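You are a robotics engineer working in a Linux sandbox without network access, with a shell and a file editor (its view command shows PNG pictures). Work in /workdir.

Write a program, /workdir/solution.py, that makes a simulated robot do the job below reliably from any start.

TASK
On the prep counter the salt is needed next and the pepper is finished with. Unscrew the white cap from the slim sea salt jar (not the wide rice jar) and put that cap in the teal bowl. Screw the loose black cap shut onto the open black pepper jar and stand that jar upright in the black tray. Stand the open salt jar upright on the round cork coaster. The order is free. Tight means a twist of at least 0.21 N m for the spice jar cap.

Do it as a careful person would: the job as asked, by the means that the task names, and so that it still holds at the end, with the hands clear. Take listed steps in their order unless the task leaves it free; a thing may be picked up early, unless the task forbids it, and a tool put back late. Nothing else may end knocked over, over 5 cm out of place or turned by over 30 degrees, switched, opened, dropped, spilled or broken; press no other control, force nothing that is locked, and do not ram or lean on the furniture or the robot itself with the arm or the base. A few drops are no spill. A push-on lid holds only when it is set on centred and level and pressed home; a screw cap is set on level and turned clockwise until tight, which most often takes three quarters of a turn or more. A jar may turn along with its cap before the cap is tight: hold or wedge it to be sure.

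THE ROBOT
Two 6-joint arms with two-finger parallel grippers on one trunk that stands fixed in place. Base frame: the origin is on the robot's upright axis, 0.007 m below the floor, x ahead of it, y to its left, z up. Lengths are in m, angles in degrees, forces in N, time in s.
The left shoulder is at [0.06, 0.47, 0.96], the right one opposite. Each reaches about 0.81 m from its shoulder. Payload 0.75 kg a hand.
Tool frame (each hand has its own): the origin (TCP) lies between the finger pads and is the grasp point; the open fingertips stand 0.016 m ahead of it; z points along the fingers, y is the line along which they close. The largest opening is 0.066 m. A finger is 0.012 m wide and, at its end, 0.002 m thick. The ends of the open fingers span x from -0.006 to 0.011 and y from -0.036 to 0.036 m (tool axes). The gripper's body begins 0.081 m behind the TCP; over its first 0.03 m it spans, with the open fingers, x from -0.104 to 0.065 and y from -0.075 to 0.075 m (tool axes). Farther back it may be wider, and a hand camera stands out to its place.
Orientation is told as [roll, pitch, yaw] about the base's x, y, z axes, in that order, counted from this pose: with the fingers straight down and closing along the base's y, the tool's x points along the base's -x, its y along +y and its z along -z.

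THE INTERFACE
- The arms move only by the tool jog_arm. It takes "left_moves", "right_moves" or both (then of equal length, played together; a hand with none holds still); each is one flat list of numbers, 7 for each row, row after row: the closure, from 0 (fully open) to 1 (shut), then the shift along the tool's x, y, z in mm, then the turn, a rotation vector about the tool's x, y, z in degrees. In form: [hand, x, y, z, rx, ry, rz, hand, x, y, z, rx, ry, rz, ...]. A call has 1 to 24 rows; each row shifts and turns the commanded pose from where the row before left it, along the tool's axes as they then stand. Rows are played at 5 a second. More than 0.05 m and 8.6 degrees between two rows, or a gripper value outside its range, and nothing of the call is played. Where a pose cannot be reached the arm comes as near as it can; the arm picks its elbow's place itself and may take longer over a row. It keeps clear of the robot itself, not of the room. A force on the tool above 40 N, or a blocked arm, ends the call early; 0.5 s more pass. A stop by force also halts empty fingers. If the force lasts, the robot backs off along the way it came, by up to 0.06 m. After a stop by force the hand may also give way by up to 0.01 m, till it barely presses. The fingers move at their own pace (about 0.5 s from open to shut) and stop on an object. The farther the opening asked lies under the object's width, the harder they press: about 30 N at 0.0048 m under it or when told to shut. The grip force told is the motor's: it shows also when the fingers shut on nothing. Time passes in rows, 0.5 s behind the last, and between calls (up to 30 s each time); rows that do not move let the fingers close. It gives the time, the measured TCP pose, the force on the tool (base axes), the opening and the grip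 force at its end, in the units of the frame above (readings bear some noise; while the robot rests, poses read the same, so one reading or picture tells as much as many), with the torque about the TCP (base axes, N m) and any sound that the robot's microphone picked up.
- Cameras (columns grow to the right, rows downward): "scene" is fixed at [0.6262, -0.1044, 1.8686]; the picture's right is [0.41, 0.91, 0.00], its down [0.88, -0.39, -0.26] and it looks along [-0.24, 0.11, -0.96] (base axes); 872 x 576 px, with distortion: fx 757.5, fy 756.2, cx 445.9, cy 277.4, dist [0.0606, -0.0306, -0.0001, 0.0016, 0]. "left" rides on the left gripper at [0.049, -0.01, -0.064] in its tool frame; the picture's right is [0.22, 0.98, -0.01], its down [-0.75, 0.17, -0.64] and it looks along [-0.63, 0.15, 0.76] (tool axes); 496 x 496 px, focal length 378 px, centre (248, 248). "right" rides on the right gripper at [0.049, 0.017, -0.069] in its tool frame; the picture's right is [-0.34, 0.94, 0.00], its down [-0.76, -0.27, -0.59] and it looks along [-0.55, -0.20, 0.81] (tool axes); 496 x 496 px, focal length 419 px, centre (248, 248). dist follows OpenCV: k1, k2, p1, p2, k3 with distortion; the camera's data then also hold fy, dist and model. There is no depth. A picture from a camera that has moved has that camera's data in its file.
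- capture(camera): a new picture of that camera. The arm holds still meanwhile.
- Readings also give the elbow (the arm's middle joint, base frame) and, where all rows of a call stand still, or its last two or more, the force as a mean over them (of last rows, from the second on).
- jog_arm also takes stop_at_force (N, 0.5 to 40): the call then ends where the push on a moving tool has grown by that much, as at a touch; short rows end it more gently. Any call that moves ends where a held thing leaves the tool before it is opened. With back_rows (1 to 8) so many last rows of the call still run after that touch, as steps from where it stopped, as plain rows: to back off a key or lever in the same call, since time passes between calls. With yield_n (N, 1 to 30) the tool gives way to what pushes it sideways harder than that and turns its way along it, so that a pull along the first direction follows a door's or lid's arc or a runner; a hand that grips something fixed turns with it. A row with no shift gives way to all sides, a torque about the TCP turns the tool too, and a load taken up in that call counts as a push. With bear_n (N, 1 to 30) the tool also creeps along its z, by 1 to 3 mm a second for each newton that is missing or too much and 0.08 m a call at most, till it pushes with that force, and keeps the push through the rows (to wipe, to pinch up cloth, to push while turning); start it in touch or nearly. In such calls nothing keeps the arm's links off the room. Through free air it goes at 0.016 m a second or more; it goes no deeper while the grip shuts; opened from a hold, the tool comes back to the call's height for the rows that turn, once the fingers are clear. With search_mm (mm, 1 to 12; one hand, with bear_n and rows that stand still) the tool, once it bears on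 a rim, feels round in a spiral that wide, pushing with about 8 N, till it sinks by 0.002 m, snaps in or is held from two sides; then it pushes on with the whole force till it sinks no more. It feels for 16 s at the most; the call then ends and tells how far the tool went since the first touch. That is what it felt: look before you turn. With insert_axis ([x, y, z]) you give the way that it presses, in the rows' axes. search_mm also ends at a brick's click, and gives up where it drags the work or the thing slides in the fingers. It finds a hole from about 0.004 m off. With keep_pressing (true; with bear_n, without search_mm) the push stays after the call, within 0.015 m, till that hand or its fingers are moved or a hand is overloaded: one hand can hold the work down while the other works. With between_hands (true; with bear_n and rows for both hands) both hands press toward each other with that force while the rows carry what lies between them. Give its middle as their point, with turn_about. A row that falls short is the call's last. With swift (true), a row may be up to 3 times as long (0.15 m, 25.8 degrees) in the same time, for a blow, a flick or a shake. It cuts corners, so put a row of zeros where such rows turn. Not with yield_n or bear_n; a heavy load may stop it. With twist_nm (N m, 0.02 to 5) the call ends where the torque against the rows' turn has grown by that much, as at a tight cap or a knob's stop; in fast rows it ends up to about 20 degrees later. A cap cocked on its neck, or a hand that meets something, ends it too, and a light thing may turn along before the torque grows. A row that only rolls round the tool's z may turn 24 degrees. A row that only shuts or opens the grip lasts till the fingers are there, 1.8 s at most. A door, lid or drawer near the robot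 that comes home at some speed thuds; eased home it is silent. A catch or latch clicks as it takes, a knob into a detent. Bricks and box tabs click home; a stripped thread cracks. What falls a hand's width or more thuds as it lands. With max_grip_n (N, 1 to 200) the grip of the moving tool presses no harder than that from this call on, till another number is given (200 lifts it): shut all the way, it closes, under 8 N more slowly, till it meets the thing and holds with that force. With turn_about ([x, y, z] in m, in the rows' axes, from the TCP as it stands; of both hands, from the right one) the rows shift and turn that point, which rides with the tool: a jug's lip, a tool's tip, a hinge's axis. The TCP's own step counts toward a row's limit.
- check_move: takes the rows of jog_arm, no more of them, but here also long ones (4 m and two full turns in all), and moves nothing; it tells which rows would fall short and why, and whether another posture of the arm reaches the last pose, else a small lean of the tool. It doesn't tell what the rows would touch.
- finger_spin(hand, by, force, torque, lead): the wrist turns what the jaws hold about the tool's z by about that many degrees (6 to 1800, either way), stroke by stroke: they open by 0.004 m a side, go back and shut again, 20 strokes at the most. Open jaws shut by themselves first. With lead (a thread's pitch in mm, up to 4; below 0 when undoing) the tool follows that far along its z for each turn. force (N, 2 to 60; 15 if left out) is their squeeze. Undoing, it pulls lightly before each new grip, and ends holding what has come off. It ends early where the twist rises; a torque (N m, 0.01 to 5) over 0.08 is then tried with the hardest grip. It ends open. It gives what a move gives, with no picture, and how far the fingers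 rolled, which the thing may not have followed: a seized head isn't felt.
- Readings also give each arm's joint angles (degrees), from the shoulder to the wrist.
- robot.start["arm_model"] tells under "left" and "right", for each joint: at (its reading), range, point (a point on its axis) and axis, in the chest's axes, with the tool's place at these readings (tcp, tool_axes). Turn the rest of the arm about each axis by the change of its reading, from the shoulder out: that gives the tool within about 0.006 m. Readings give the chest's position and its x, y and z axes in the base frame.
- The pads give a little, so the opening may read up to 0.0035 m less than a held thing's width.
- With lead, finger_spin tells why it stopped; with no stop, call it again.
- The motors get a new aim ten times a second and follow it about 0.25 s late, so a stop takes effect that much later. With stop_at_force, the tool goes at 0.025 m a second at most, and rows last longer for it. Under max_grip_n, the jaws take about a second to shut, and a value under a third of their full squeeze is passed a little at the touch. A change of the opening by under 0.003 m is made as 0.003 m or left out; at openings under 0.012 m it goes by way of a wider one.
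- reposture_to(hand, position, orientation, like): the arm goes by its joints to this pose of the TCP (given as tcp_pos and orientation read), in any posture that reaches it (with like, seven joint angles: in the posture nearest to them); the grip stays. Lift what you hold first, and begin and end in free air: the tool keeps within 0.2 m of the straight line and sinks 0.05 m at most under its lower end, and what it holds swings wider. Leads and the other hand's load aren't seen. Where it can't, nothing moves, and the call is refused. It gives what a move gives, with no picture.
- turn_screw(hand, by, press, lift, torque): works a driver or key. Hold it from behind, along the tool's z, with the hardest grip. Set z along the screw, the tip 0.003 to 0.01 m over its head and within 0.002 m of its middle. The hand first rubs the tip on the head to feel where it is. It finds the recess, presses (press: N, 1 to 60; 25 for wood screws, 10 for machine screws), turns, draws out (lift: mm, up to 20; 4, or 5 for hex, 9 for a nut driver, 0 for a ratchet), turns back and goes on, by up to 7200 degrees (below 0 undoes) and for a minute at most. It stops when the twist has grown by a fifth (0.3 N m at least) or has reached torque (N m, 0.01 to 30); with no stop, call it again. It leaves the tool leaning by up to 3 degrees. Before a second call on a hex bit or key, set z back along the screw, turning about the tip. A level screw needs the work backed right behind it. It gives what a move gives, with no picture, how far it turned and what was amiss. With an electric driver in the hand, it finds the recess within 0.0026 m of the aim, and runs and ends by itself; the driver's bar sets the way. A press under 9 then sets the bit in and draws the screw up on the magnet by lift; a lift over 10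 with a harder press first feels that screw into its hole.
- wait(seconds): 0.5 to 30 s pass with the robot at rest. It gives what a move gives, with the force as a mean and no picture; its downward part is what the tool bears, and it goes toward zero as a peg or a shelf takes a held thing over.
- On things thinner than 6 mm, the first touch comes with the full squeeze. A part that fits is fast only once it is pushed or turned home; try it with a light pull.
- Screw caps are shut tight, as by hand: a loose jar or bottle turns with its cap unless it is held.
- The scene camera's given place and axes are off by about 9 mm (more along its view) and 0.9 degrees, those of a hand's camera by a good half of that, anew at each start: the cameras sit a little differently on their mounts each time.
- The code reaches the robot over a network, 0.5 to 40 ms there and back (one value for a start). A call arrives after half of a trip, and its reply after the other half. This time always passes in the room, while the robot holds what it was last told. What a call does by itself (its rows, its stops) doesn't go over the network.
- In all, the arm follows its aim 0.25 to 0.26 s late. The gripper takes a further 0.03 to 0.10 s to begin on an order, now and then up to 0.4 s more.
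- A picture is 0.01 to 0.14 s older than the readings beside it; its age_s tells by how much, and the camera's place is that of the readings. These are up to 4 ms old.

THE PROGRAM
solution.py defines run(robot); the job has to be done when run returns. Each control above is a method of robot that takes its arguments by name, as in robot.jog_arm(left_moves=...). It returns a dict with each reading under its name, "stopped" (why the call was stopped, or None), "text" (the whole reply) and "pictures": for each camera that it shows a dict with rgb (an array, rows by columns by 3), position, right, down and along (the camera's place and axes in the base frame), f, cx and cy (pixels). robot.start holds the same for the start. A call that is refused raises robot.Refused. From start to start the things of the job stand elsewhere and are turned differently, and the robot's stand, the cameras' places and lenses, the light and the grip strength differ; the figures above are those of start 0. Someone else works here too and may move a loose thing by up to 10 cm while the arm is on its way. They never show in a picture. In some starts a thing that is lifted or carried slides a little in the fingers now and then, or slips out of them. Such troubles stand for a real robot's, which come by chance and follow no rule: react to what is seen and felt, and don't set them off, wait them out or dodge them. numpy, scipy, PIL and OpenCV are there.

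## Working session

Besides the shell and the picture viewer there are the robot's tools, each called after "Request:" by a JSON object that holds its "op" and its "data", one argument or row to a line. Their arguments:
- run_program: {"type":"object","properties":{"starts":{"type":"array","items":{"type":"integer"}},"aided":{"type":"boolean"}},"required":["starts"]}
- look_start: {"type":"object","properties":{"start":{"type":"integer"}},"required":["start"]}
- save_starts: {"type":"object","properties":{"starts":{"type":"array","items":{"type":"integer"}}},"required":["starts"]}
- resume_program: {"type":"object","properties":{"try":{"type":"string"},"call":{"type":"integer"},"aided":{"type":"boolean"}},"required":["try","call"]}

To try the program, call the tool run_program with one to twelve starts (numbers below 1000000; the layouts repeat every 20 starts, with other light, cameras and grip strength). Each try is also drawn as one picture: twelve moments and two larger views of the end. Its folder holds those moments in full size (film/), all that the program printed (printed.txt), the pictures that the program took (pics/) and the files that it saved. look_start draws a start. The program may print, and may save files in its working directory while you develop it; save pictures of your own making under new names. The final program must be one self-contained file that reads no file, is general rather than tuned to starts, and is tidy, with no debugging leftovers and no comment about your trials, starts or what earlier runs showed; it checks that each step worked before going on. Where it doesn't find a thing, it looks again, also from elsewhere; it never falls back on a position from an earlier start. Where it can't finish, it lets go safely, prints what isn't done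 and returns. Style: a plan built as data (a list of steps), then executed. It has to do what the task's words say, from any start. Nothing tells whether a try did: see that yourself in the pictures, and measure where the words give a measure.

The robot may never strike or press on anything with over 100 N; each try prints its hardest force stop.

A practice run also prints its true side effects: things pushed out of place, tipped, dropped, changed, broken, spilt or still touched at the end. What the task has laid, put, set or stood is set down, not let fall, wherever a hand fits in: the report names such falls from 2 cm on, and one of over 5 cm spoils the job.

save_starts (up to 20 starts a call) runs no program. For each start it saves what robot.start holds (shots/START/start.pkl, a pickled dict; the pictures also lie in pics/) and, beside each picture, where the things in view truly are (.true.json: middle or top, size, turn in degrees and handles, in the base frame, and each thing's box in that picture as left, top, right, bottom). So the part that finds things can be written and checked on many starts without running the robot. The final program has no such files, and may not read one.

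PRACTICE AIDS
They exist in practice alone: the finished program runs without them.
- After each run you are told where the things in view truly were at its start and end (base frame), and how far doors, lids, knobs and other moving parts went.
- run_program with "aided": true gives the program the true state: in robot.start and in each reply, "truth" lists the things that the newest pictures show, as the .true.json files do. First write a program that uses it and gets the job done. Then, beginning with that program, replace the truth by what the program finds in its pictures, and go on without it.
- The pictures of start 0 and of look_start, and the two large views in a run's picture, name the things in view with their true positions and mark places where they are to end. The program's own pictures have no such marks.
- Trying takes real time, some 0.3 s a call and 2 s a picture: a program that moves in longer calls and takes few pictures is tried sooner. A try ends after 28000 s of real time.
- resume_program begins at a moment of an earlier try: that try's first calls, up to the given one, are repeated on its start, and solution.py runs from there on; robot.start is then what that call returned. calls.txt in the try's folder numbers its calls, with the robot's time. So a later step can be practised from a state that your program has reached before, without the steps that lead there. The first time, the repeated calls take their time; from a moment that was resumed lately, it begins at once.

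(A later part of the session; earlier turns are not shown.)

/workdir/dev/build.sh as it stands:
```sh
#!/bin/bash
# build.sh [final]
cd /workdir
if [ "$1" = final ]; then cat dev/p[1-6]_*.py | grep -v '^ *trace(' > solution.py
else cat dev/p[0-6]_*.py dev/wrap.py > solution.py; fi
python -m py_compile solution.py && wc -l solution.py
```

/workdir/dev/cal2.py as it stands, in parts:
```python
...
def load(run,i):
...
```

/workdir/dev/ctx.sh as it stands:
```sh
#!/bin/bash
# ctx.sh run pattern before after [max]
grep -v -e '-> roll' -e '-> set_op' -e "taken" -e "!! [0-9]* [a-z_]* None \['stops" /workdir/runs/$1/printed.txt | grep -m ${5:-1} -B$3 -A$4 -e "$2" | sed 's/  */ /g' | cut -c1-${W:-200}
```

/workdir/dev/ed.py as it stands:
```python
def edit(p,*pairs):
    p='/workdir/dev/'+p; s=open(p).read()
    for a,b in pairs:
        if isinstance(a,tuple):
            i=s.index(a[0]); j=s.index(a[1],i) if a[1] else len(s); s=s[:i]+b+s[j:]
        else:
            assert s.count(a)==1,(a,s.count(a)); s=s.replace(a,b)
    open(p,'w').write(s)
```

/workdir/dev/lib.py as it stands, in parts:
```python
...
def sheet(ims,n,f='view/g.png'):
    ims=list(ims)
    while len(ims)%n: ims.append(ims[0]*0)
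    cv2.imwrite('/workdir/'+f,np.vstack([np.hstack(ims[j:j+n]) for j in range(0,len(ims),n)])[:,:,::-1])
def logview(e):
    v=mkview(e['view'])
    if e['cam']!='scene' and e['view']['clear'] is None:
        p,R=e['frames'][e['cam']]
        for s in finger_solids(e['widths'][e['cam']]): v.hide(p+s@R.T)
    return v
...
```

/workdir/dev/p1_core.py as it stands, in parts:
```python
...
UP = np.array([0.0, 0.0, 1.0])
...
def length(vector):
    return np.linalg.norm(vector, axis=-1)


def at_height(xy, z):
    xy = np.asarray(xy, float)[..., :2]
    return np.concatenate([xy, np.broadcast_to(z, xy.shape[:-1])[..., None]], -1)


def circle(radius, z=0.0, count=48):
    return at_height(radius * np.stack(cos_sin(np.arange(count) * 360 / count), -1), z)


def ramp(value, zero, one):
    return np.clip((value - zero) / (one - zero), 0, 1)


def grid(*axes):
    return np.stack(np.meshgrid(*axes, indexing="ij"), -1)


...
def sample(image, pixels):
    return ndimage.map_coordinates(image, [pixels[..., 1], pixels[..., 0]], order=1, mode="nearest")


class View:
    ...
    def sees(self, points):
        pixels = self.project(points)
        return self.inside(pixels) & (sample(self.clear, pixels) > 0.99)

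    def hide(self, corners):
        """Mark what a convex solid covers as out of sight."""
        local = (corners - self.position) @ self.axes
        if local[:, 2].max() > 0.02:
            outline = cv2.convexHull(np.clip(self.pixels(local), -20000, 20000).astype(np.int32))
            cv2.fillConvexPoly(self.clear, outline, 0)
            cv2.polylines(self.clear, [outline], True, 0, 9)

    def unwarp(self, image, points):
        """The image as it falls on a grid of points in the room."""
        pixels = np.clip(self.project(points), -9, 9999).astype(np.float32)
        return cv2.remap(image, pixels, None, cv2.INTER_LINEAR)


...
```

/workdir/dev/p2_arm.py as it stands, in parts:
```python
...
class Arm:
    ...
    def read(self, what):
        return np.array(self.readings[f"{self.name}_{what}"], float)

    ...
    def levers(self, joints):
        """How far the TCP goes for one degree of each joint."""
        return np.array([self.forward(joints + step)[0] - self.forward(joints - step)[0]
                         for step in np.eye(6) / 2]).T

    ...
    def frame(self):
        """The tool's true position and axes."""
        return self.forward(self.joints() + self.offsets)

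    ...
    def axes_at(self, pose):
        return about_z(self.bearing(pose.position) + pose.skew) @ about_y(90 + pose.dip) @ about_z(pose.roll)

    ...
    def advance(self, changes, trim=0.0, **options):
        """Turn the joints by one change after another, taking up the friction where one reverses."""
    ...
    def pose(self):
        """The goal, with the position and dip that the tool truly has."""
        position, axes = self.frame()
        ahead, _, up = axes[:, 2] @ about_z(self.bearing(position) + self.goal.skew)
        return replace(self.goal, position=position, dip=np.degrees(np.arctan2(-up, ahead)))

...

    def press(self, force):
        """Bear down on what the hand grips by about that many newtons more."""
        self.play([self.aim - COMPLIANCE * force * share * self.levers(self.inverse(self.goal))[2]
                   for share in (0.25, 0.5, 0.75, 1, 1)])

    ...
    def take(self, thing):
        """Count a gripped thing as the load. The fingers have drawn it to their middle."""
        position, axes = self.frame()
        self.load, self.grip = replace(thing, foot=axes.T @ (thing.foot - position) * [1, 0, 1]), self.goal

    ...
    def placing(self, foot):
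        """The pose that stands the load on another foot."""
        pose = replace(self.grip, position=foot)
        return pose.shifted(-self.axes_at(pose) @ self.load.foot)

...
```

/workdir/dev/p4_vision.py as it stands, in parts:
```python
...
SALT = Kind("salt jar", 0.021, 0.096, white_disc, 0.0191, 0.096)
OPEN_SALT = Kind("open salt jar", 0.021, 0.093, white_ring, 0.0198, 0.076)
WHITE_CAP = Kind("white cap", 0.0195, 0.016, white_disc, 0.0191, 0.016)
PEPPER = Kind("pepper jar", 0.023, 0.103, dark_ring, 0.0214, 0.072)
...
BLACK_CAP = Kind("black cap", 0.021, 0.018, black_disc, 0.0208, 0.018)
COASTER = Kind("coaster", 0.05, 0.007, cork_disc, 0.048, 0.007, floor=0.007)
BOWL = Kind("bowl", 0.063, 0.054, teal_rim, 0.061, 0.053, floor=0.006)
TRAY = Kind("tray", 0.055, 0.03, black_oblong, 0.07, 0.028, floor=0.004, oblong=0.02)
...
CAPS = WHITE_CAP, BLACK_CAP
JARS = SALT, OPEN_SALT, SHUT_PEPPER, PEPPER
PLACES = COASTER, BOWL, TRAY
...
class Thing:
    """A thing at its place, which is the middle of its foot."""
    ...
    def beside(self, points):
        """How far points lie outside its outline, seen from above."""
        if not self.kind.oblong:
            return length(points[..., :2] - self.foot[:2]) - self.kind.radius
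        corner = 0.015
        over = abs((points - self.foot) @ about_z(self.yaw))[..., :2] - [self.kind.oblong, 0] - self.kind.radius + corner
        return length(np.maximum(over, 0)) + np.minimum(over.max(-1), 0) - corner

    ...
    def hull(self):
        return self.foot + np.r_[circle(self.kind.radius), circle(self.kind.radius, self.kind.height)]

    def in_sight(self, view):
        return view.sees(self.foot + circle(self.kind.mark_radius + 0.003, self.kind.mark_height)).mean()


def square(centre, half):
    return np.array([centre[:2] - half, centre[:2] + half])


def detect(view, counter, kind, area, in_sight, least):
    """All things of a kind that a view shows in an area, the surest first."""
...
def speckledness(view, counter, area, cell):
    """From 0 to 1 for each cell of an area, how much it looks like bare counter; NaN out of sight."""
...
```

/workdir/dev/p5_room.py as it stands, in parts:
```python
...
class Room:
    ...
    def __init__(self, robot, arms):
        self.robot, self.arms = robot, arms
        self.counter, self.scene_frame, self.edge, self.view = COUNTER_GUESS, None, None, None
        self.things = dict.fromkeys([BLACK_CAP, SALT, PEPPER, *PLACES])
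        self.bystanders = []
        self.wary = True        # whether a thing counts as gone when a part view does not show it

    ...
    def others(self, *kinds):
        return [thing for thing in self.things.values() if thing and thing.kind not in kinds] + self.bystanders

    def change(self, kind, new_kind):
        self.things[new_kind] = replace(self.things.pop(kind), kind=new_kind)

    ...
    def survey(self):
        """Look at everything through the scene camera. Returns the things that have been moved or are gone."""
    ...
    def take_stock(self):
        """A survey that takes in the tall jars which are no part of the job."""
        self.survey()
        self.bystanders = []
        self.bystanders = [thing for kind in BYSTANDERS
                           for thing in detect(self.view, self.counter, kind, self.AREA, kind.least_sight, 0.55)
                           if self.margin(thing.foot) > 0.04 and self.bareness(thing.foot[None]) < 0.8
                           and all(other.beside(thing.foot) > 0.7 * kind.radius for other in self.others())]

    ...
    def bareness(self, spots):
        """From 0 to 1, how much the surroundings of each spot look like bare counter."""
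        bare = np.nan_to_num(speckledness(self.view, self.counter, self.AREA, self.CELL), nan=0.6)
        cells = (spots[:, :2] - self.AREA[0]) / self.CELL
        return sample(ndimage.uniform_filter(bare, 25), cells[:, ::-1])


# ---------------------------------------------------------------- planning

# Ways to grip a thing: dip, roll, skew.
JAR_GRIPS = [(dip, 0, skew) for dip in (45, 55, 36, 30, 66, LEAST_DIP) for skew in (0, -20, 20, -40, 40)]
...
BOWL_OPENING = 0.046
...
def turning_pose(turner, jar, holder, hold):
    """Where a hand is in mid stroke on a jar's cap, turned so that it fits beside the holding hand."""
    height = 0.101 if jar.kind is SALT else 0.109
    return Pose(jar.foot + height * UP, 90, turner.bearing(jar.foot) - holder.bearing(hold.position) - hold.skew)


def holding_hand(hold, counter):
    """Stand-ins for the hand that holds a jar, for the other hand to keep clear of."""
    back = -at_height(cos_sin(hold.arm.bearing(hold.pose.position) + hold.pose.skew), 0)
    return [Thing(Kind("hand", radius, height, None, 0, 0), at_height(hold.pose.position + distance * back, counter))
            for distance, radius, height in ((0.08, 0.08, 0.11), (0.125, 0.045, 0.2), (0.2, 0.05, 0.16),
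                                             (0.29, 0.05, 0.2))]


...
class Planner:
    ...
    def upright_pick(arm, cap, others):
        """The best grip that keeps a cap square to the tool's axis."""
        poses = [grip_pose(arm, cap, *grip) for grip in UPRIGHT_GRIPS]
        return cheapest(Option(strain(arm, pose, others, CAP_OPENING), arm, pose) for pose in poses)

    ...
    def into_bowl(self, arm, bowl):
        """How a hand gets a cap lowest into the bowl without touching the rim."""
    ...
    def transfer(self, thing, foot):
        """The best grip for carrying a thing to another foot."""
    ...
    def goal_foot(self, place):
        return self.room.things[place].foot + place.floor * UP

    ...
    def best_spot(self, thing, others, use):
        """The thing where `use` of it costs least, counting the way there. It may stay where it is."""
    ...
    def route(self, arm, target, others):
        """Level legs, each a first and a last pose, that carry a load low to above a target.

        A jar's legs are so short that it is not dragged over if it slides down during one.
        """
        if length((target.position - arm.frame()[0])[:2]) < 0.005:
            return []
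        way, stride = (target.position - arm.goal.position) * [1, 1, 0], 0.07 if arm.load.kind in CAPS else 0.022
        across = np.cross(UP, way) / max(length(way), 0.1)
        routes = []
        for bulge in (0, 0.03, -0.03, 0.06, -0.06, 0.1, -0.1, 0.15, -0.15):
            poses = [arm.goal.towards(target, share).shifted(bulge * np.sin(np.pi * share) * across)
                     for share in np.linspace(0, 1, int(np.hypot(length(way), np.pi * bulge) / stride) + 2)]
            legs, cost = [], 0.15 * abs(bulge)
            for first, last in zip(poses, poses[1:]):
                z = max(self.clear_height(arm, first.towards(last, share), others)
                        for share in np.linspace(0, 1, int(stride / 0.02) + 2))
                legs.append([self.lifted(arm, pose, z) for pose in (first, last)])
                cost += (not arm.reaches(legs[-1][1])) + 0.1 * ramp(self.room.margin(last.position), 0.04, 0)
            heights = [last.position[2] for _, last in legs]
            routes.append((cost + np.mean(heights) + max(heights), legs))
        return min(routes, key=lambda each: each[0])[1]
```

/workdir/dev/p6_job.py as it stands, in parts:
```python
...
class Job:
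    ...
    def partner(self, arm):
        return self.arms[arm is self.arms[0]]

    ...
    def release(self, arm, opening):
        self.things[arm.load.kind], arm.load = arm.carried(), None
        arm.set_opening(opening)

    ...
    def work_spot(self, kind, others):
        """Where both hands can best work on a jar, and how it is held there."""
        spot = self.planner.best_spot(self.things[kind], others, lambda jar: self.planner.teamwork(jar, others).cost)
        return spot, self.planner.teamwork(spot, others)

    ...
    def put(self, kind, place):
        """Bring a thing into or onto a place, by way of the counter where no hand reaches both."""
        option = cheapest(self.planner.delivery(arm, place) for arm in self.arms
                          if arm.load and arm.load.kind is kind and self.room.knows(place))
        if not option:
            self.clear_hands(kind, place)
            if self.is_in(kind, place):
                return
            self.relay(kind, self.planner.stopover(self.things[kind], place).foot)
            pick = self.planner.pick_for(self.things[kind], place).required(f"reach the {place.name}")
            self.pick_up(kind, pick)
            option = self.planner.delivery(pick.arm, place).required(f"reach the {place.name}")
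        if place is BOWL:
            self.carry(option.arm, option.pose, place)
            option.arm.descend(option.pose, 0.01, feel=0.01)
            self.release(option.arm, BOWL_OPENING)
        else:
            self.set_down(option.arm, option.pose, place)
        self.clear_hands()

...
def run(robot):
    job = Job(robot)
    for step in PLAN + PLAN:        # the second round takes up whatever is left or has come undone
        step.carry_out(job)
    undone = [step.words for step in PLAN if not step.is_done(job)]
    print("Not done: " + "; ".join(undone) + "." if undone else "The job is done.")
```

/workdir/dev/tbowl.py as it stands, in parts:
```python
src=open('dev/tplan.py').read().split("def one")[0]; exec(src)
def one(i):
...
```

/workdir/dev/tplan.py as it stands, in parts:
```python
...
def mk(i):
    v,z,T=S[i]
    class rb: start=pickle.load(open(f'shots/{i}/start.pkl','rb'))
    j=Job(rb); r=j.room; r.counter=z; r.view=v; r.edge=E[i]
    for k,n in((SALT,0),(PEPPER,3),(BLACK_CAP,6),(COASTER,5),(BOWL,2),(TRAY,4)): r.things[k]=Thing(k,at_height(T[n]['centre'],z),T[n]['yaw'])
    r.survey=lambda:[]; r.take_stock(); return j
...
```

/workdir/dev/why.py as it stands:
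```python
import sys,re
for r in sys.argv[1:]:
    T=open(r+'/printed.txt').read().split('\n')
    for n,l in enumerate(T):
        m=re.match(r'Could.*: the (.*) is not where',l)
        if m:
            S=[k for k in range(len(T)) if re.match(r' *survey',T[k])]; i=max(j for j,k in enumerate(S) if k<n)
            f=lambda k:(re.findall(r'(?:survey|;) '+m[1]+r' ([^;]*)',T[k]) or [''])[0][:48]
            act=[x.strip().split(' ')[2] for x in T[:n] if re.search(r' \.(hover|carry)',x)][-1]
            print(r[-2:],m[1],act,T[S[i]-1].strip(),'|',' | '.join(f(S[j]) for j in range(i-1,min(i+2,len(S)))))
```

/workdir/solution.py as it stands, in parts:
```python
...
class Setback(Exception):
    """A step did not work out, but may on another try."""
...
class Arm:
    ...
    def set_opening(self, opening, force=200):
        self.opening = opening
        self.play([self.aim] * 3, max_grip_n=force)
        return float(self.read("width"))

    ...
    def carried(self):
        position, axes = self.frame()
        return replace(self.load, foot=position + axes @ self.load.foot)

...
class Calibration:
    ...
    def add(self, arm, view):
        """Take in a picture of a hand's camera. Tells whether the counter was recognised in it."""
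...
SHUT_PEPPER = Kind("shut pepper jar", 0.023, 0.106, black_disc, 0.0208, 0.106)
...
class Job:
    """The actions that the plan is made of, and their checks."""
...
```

```bash
cd /workdir; for s in 41 48; do echo == $s; W=130 dev/ctx.sh 028_start$s 'passed its limit' 3 3 3 | head -30; done; cat dev/b2.py | head -40
```

```text
== 41
 err [0.1 0.5 0.3] [ 0.7 0.4 -0.2] F [ 0. -0.8 3.6] T [0.31 0.44 0.02] w 46.300000000000004 
#264 t275 .clear_hands 
 #264 t275 left.glide P([ 610.7 37.1 1089.5] 33/0/0)
 !! 265 jog_arm stopped in row 5 (left hand): the force on the tool passed its limit at 40 N (the readings are from after the stop
 #265 t276 left.glide P([ 610.7 37.1 1089.5] 33/0/0)
 !! 266 jog_arm stopped in row 5 (left hand): the force on the tool passed its limit at 40 N (the readings are from after the stop
 #266 t278 left.glide P([ 610.7 37.1 1089.5] 33/0/0)
 err [ 1. -2.7 -13.2] [ 0.6 0.9 -0.2] F [ -4.5 4.2 -10.3] T [-0.19 -0.4 0.01] w 46.300000000000004 
 #267 t281 left.glide P([ 610.7 37.1 1089.5] 33/0/0)
== 48
 err [ 0.5 -0.1 -0.1] [ 0.1 -0.1 0.1] F [-16.9 10.2 -1.3] T [0.25 0.26 0.06] w 46.0 
#271 t285 .clear_hands 
 #271 t285 left.glide P([ 634.7 133.3 1088.7] 44/0/0)
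 !! 272 jog_arm stopped in row 7 (left hand): the force on the tool passed its limit at 40 N (the readings are from after the stop
 #272 t287 left.glide P([ 634.7 133.3 1088.7] 44/0/0)
 !! 273 jog_arm stopped in row 4 (left hand): the force on the tool passed its limit at 40 N (the readings are from after the stop
 #273 t288 left.glide P([ 634.7 133.3 1088.7] 44/0/0)
 !! 274 jog_arm stopped in row 7 (left hand): the force on the tool passed its limit at 40 N (the readings are from after the stop
 #274 t290 left.glide P([ 634.7 133.3 1088.7] 44/0/0)
 err [ 0.7 -1.7 -15.4] [ 0.8 1.4 -0.2] F [-0.1 -0.2 -8.1] T [-0.09 -0.09 -0.01] w 46.0 
 #275 t292 left.glide P([ 634.7 133.3 1088.7] 44/0/0)
# scores of disc detectors on all logged scene views, true place vs best false place
exec(open('/workdir/dev/lib.py').read())
from multiprocessing import Pool
def truths(e):
    T=[t for t in e['truth'] or [] if 'size' in t and len(t['size'])==3]; z=e['counter']; out=[]
    f=lambda d,h:[t for t in T if abs(t['size'][0]-d)<.0011 and abs(t['size'][2]-h)<.0011]
    s,w,p,b=f(.042,.093),f(.039,.016),f(.046,.103),f(.042,.018)
    near=lambda a,b:length(np.subtract(a['centre'][:2],b['centre'][:2]))<.01
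    def add(k,t):
        if t['foot_top_z'][0]<z+.012: out.append(Thing(k,at_height(t['centre'],max(z,t['foot_top_z'][0]-.001))))
    if s and w:
        if near(s[0],w[0]): add(SALT,s[0])
        else: add(OPEN_SALT,s[0]); add(WHITE_CAP,w[0])
    if len(T)>6 and T[3] in p and T[6] in b:
        if near(T[3],T[6]): add(SHUT_PEPPER,T[3])
        else: add(PEPPER,T[3]); add(BLACK_CAP,T[6])
    return out
def one(run):
    L=pickle.load(open(run+'/log.pkl','rb')); R=[]
    for i,e in enumerate(L):
        if e['cam']!='scene': continue
        v=logview(e); z=e['counter']; TT=truths(e)
        for t in TT:
            d=detect(v,z,t.kind,square(t.foot,.012),.3,.01)
            fs=0
            if i%3==0:
                fs=max([x.score for x in detect(v,z,t.kind,square(t.foot,.12),t.kind.least_sight,.1) if length((x.foot-t.foot)[:2])>.02],default=0)
            R.append((t.kind.name,run[-11:],i,t.in_sight(v),d[0].score if d else 0,fs,t.foot))
    return R
if __name__=='__main__':
    R=sum(Pool(2).map(one,sorted(glob.glob('/workdir/runs/02[5-9]_*')+glob.glob('/workdir/runs/0[3-9]?_*'))),[])
    pickle.dump(R,open('/workdir/dev/b2.pkl','wb'))
    for k in CAPS+JARS:
        r=[x for x in R if x[0]==k.name]
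        a=np.array([x[4] for x in r if x[3]>.9]); b=np.array([x[4] for x in r if .4<=x[3]<=.9]); f=np.array([x[5] for x in r if x[2]%3==0])
        print(k.name,len(a),np.sort(a)[:6],np.percentile(a,[10,50]),'| part',len(b),np.sort(b)[:6],'| false',np.sort(f)[-5:])
```

```bash
cd /workdir && cat > /tmp/e.py <<'EOF'
exec(open('/workdir/dev/ed.py').read())
edit('p2_arm.py',
("""    def press(self, force):""",'''    def heave(self, z):
        """Raise the outstretched arm as a whole, since bending its elbow would read as a hard push."""
        angle = (z - self.frame()[0][2]) / self.levers(self.aim)[2, 1]
        self.advance([np.array([0, 1, 0.1, 0, 0, 0]) * angle / 20] * 20)
        self.goal = self.pose()

    def press(self, force):'''))
edit('p4_vision.py',
("""        return view.sees(self.foot + circle(self.kind.mark_radius + 0.003, self.kind.mark_height)).mean()
""",'''        """How much of its mark a view shows, from the middle to just outside."""
        return min(view.sees(self.foot + circle(radius, self.kind.mark_height)).mean()
                   for radius in np.linspace(0.3 * self.kind.mark_radius, self.kind.mark_radius + 0.003, 4))
'''))
edit('p5_room.py',
("        self.bystanders = []\n        self.wary","        self.bystanders, self.bare = [], None\n        self.wary"),
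('''        """A survey that takes in the tall jars which are no part of the job."""
        self.survey()
        self.bystanders = []
''','''        """A survey that also notes where the counter is bare, and the tall jars which are no part of the job."""
        self.survey()
        bare = np.nan_to_num(speckledness(self.view, self.counter, self.AREA, self.CELL), nan=0.6)
        self.bystanders, self.bare = [], ndimage.uniform_filter(bare, 25)
'''),
("self.bareness(thing.foot[None]) < 0.8","self.bareness(thing.foot[None]) < 0.8 "),
("< 0.8 \n","< 0.8\n"),
(("""        bare = np.nan_to_num(speckledness(self.view, self.counter, self.AREA, self.CELL), nan=0.6)
        cells""","\n\n# ---------------------------------------------------------------- planning"),
'''        return sample(self.bare, (spots[..., 1::-1] - self.AREA[0, ::-1]) / self.CELL)

    def clutter(self, path):
        """From 0 to 1, how likely a load on a path is to meet something that is not known, or to leave the counter."""
        points = np.concatenate([point + circle(0.035, count=8) for point in path])
        unknown = np.min([other.beside(points) for other in self.others()], axis=0) > 0.02
        return (ramp(self.bareness(points), 0.45, 0.1) * unknown).max()
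'''),
("legs, cost = [], 0.15 * abs(bulge)","legs, cost = [], 0.25 * abs(bulge) + 0.3 * self.room.clutter([pose.position for pose in poses])"),
)
edit('p6_job.py',
("""            self.release(option.arm, BOWL_OPENING)
""","""            self.release(option.arm, BOWL_OPENING)
            option.arm.heave(self.room.counter + self.TRAVEL_HEIGHT + 0.015)
"""))
EOF
python /tmp/e.py && dev/build.sh && cat > dev/b9.py <<'EOF'
# sight vs score of all known things over the logged scene views
exec(open('/workdir/dev/lib.py').read())
import re
from multiprocessing import Pool
K={k.name:k for k in CAPS+JARS+PLACES}
def one(run):
    L=pickle.load(open(run+'/log.pkl','rb')); T=open(run+'/printed.txt').read().split('\n'); R=[]
    for n,l in enumerate(T):
        if not re.match(' *survey',l): continue
        i=int(T[n-1].split()[1]); e=L[i]; v=logview(e); z=e['counter']; S={}
        for name,xy,s in re.findall(r'(?:survey|;) ([a-z ]*) \[([^\]]*)\] s([\d.]*)',l): S[K[name]]=Thing(K[name],at_height(np.array(xy.split(),float)/1000,z))
        for k in CAPS+JARS+PLACES:
            if k not in S: continue
            t=S[k]; t=replace(t,foot=t.foot+UP*max([o.kind.floor for o in S.values() if o.kind is not k and o.beside(t.foot)<0],default=0))
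            held=[p for a,(p,_) in e['frames'].items() if length((p-t.foot)[:2])<.015 and e['widths'][a]<.046 and p[2]-z>(.06 if k in JARS else .03)] if k not in PLACES else []
            if held: t=replace(t,foot=at_height(t.foot,held[0][2]-(.53*k.height if k in JARS else .019)))
            else:
                s=t.in_sight(v)
                if .2<s<1:
                    d=detect(v,z,k,square(t.foot,.012),.3,.01); R.append((k.name,run[-11:],i,s,d[0].score if d else 0))
            if k not in PLACES: v.hide(t.hull())
    return R
R=sum(Pool(2).map(one,sys.argv[1:]),[])
for k in K:
    r=[x for x in R if x[0]==k]
    print(k,*[f'| {lo}: {len(q)} '+' '.join('%.2f'%y for y in sorted(q)[:4]) for lo,hi in((.3,.4),(.4,.5),(.5,.7),(.7,1)) for q in [[x[4] for x in r if lo<=x[3]<hi]]],[(x[1],x[2]) for x in r if x[3]>=.4 and x[4]<.35][:6])
EOF
time python dev/b9.py runs/028_* runs/027_start3[1345689] runs/026_*
```

```text
1824 solution.py
white cap | 0.3: 0  | 0.4: 0  | 0.5: 1 0.86 | 0.7: 0  []
black cap | 0.3: 9 0.89 0.93 0.94 0.95 | 0.4: 11 0.86 0.88 0.92 0.92 | 0.5: 28 0.36 0.64 0.80 0.81 | 0.7: 36 0.65 0.73 0.82 0.83 []
salt jar | 0.3: 0  | 0.4: 2 0.94 1.00 | 0.5: 9 0.61 0.87 0.89 0.96 | 0.7: 18 0.74 0.75 0.92 0.93 []
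open salt jar | 0.3: 61 0.03 0.03 0.03 0.03 | 0.4: 22 0.67 0.84 0.89 0.90 | 0.5: 21 0.45 0.55 0.72 0.76 | 0.7: 28 0.71 0.73 0.75 0.75 []
shut pepper jar | 0.3: 1 1.00 | 0.4: 0  | 0.5: 7 0.80 0.87 0.99 1.00 | 0.7: 23 0.65 0.69 0.70 0.72 []
pepper jar | 0.3: 35 0.67 0.68 0.71 0.73 | 0.4: 37 0.60 0.61 0.61 0.69 | 0.5: 28 0.87 0.91 0.92 0.95 | 0.7: 37 0.79 0.86 0.86 0.88 []
coaster | 0.3: 7 0.97 0.97 0.98 0.99 | 0.4: 4 0.87 0.98 0.99 1.00 | 0.5: 16 0.93 0.95 0.95 0.98 | 0.7: 33 0.90 0.90 0.95 0.96 []
bowl | 0.3: 303 0.95 0.96 0.96 0.96 | 0.4: 293 0.93 0.93 0.93 0.93 | 0.5: 224 0.90 0.95 0.96 0.96 | 0.7: 30 0.93 0.95 0.96 0.96 []
tray | 0.3: 30 0.82 0.84 0.85 0.85 | 0.4: 20 0.94 0.96 0.96 0.97 | 0.5: 90 0.80 0.83 0.84 0.85 | 0.7: 147 0.74 0.75 0.79 0.83 []
real	0m15.190s
user	0m25.765s
sys	0m3.170s
```

```bash
cd /workdir && cat > /tmp/e.py <<'EOF'
exec(open('/workdir/dev/ed.py').read())
edit('p5_room.py',
(("    def clutter(self","\n\n# ---------------------------------------------------------------- planning"),
'''    def clutter(self, spots):
        """From 0 to 1, how likely a load at each spot is to meet something that is not known."""
        points = spots[:, None] + circle(0.035, count=8)
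        unknown = np.min([other.beside(points) for other in self.others()], axis=0) > 0.02
        return (ramp(self.bareness(points), 0.45, 0.1) * unknown).max(1)
'''),
("legs, cost = [], 0.25 * abs(bulge) + 0.3 * self.room.clutter([pose.position for pose in poses])",
 "clutter = self.room.clutter(np.array([pose.position for pose in poses])).sum() * stride\n            legs, cost = [], 0.25 * abs(bulge) + 3 * clutter"))
EOF
python /tmp/e.py && dev/build.sh && cat > dev/troute.py <<'EOF'
src=open('dev/tplan.py').read().split("def one")[0]; exec(src)
def one(i):
    j=mk(i); r=j.room; P=j.planner; T=r.things
    G=at_height(grid(np.arange(.8,.25,-.0025),np.arange(.5,-.5,-.0025)),r.counter); im=r.view.unwarp(r.view.rgb,G).copy()
    c=r.clutter(G.reshape(-1,3)).reshape(G.shape[:2]); im[...,0]=np.clip(im[...,0]+80*c,0,255)
    def route(a,start,k,target,others,col):
        a.goal=start; a.frame=lambda a=a:(a.goal.position,a.axes_at(a.goal)); a.take(T[k]); tg=target if isinstance(target,Pose) else a.placing(target)
        for f,l in P.route(a,tg,others):
            q=[(int((.5-p.position[1])/.0025),int((.8-p.position[0])/.0025)) for p in (f,l)]; h=(l.position+a.axes_at(l)@a.load.foot)[2]-r.counter
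            cv2.line(im,q[0],q[1],col,1 if h<.03 else 2 if h<.07 else 4)
        a.load=None
    def go(k,s,col):
        if length(s-T[k].foot)>.01: o=P.transfer(T[k],s); route(o.arm,o.pose,k,s,r.others(k),col); T[k]=Thing(k,s)
    s,h=j.work_spot(SALT,r.others(SALT)); go(SALT,s.foot,(255,255,0)); tu=j.partner(h.arm); r.change(SALT,OPEN_SALT); T[WHITE_CAP]=Thing(WHITE_CAP,s.foot+.083*UP)
    route(tu,turning_pose(tu,s,h.arm,h.pose),WHITE_CAP,P.into_bowl(tu,T[BOWL]).pose,r.others(WHITE_CAP)+holding_hand(h,r.counter),(0,255,255)); del T[WHITE_CAP]
    go(OPEN_SALT,P.goal_foot(COASTER),(0,255,0))
    others=r.others(PEPPER,BLACK_CAP); s,h=j.work_spot(PEPPER,others); around=others+[s]+holding_hand(h,r.counter); tu=j.partner(h.arm)
    c=P.best_spot(T[BLACK_CAP],around+[T[PEPPER]],lambda l:2*P.upright_pick(tu,l,around).cost+length(l.foot-s.foot)); go(BLACK_CAP,c.foot,(0,0,0))
    go(PEPPER,s.foot,(255,0,255)); go(PEPPER,P.goal_foot(TRAY),(0,0,255))
    cv2.putText(im,str(i),(4,14),0,.5,(255,255,255),2); return im
sheet(Pool(2).map(one,range(20)),4)
EOF
time python dev/troute.py
```

```text
1825 solution.py
real	1m45.699s
user	3m13.454s
sys	0m3.026s
```

View /workdir/view/g.png

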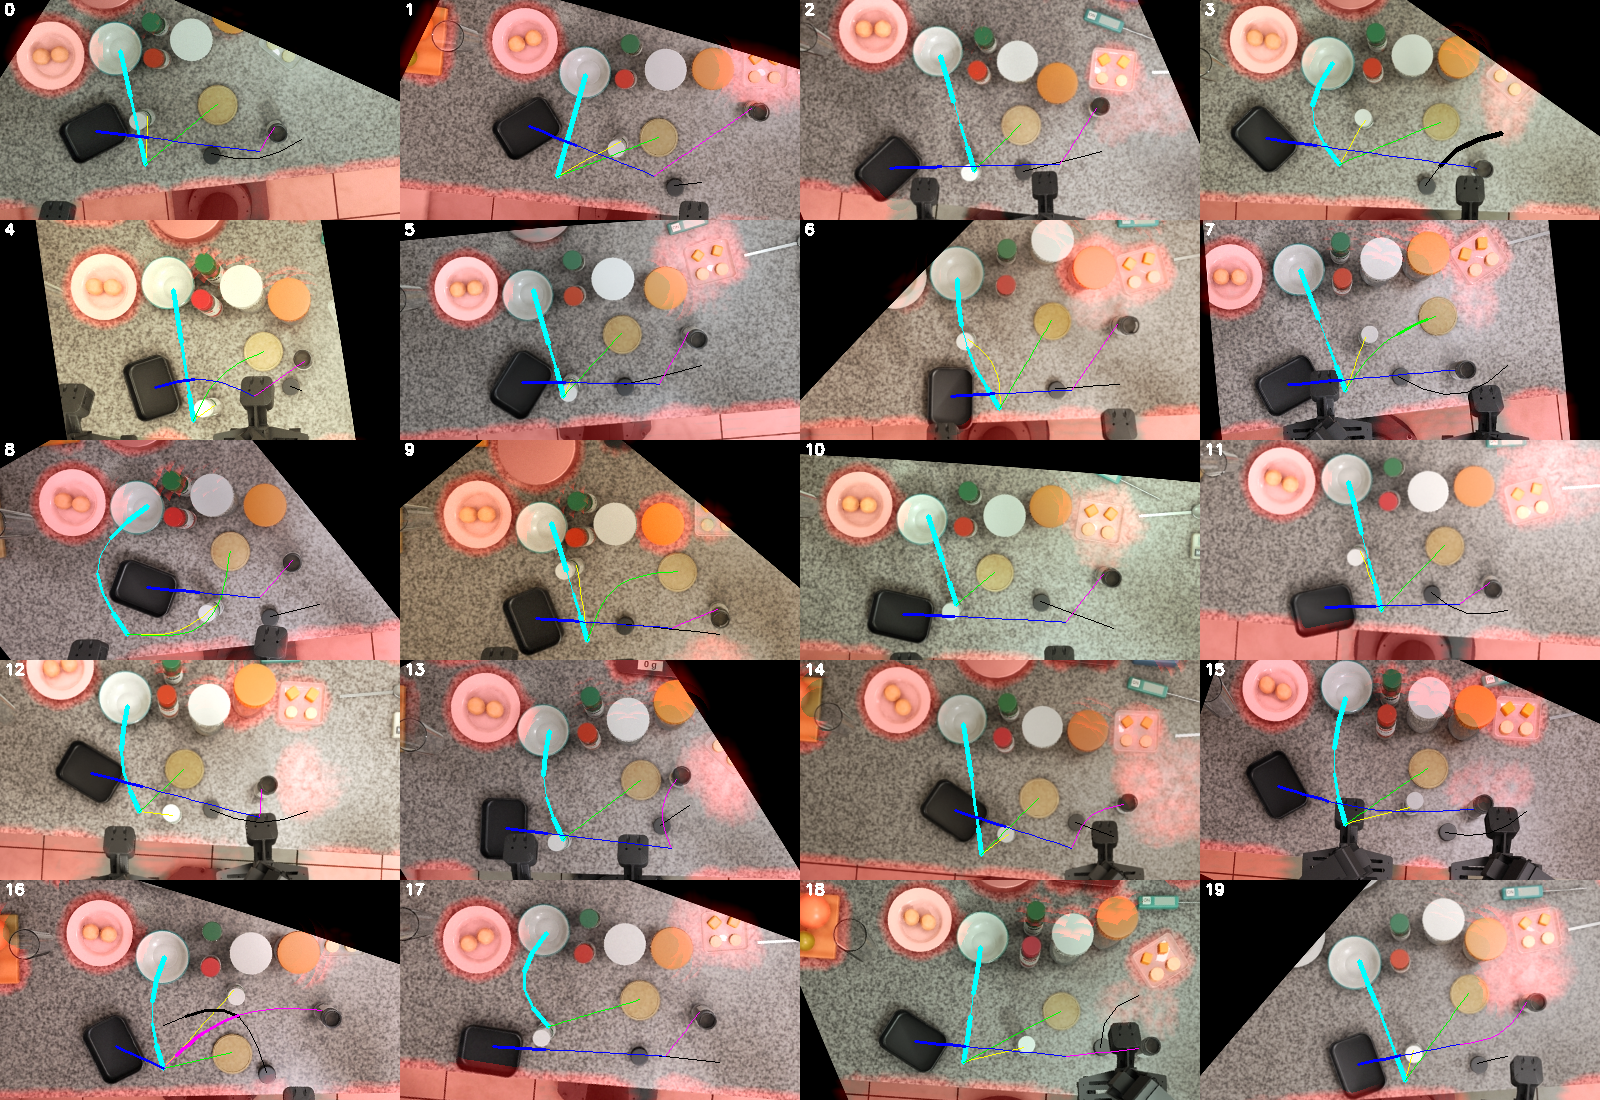

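```bash
cd /workdir && cat > dev/inject.py <<'EOF'

import random as _random
_R = _random.SystemRandom(); _DONE = set()
_check = Job.check_grip
def _faulty(self, arm):
    k = arm.load.kind; load = arm.carried(); h = load.foot[2] - self.room.counter
    tray = self.things[TRAY].beside(load.foot)
    p = {WHITE_CAP: .5 * (h < .07), BLACK_CAP: .15, SHUT_PEPPER: .3 * (tray < .035)}.get(k, .02)
    if k not in _DONE and h > .008 and _R.random() < p:
        _DONE.add(k); print("Could INJECT", k.name, round(h * 1000), "tray", round(tray * 1000))
        arm.set_opening(2 * k.radius + (0.008 if k in CAPS else 0.003))
        if k in CAPS:
            arm.opening = 0
            raise Setback("injected drop")
        arm.set_opening(0)
    _check(self, arm)
Job.check_grip = _faulty
EOF
sed -i 's#^else cat#elif [ "$1" = inject ]; then cat dev/p[0-6]_*.py dev/wrap.py dev/inject.py > solution.py\nelse cat#' dev/build.sh && dev/build.sh inject
```

```text
1842 solution.py
```

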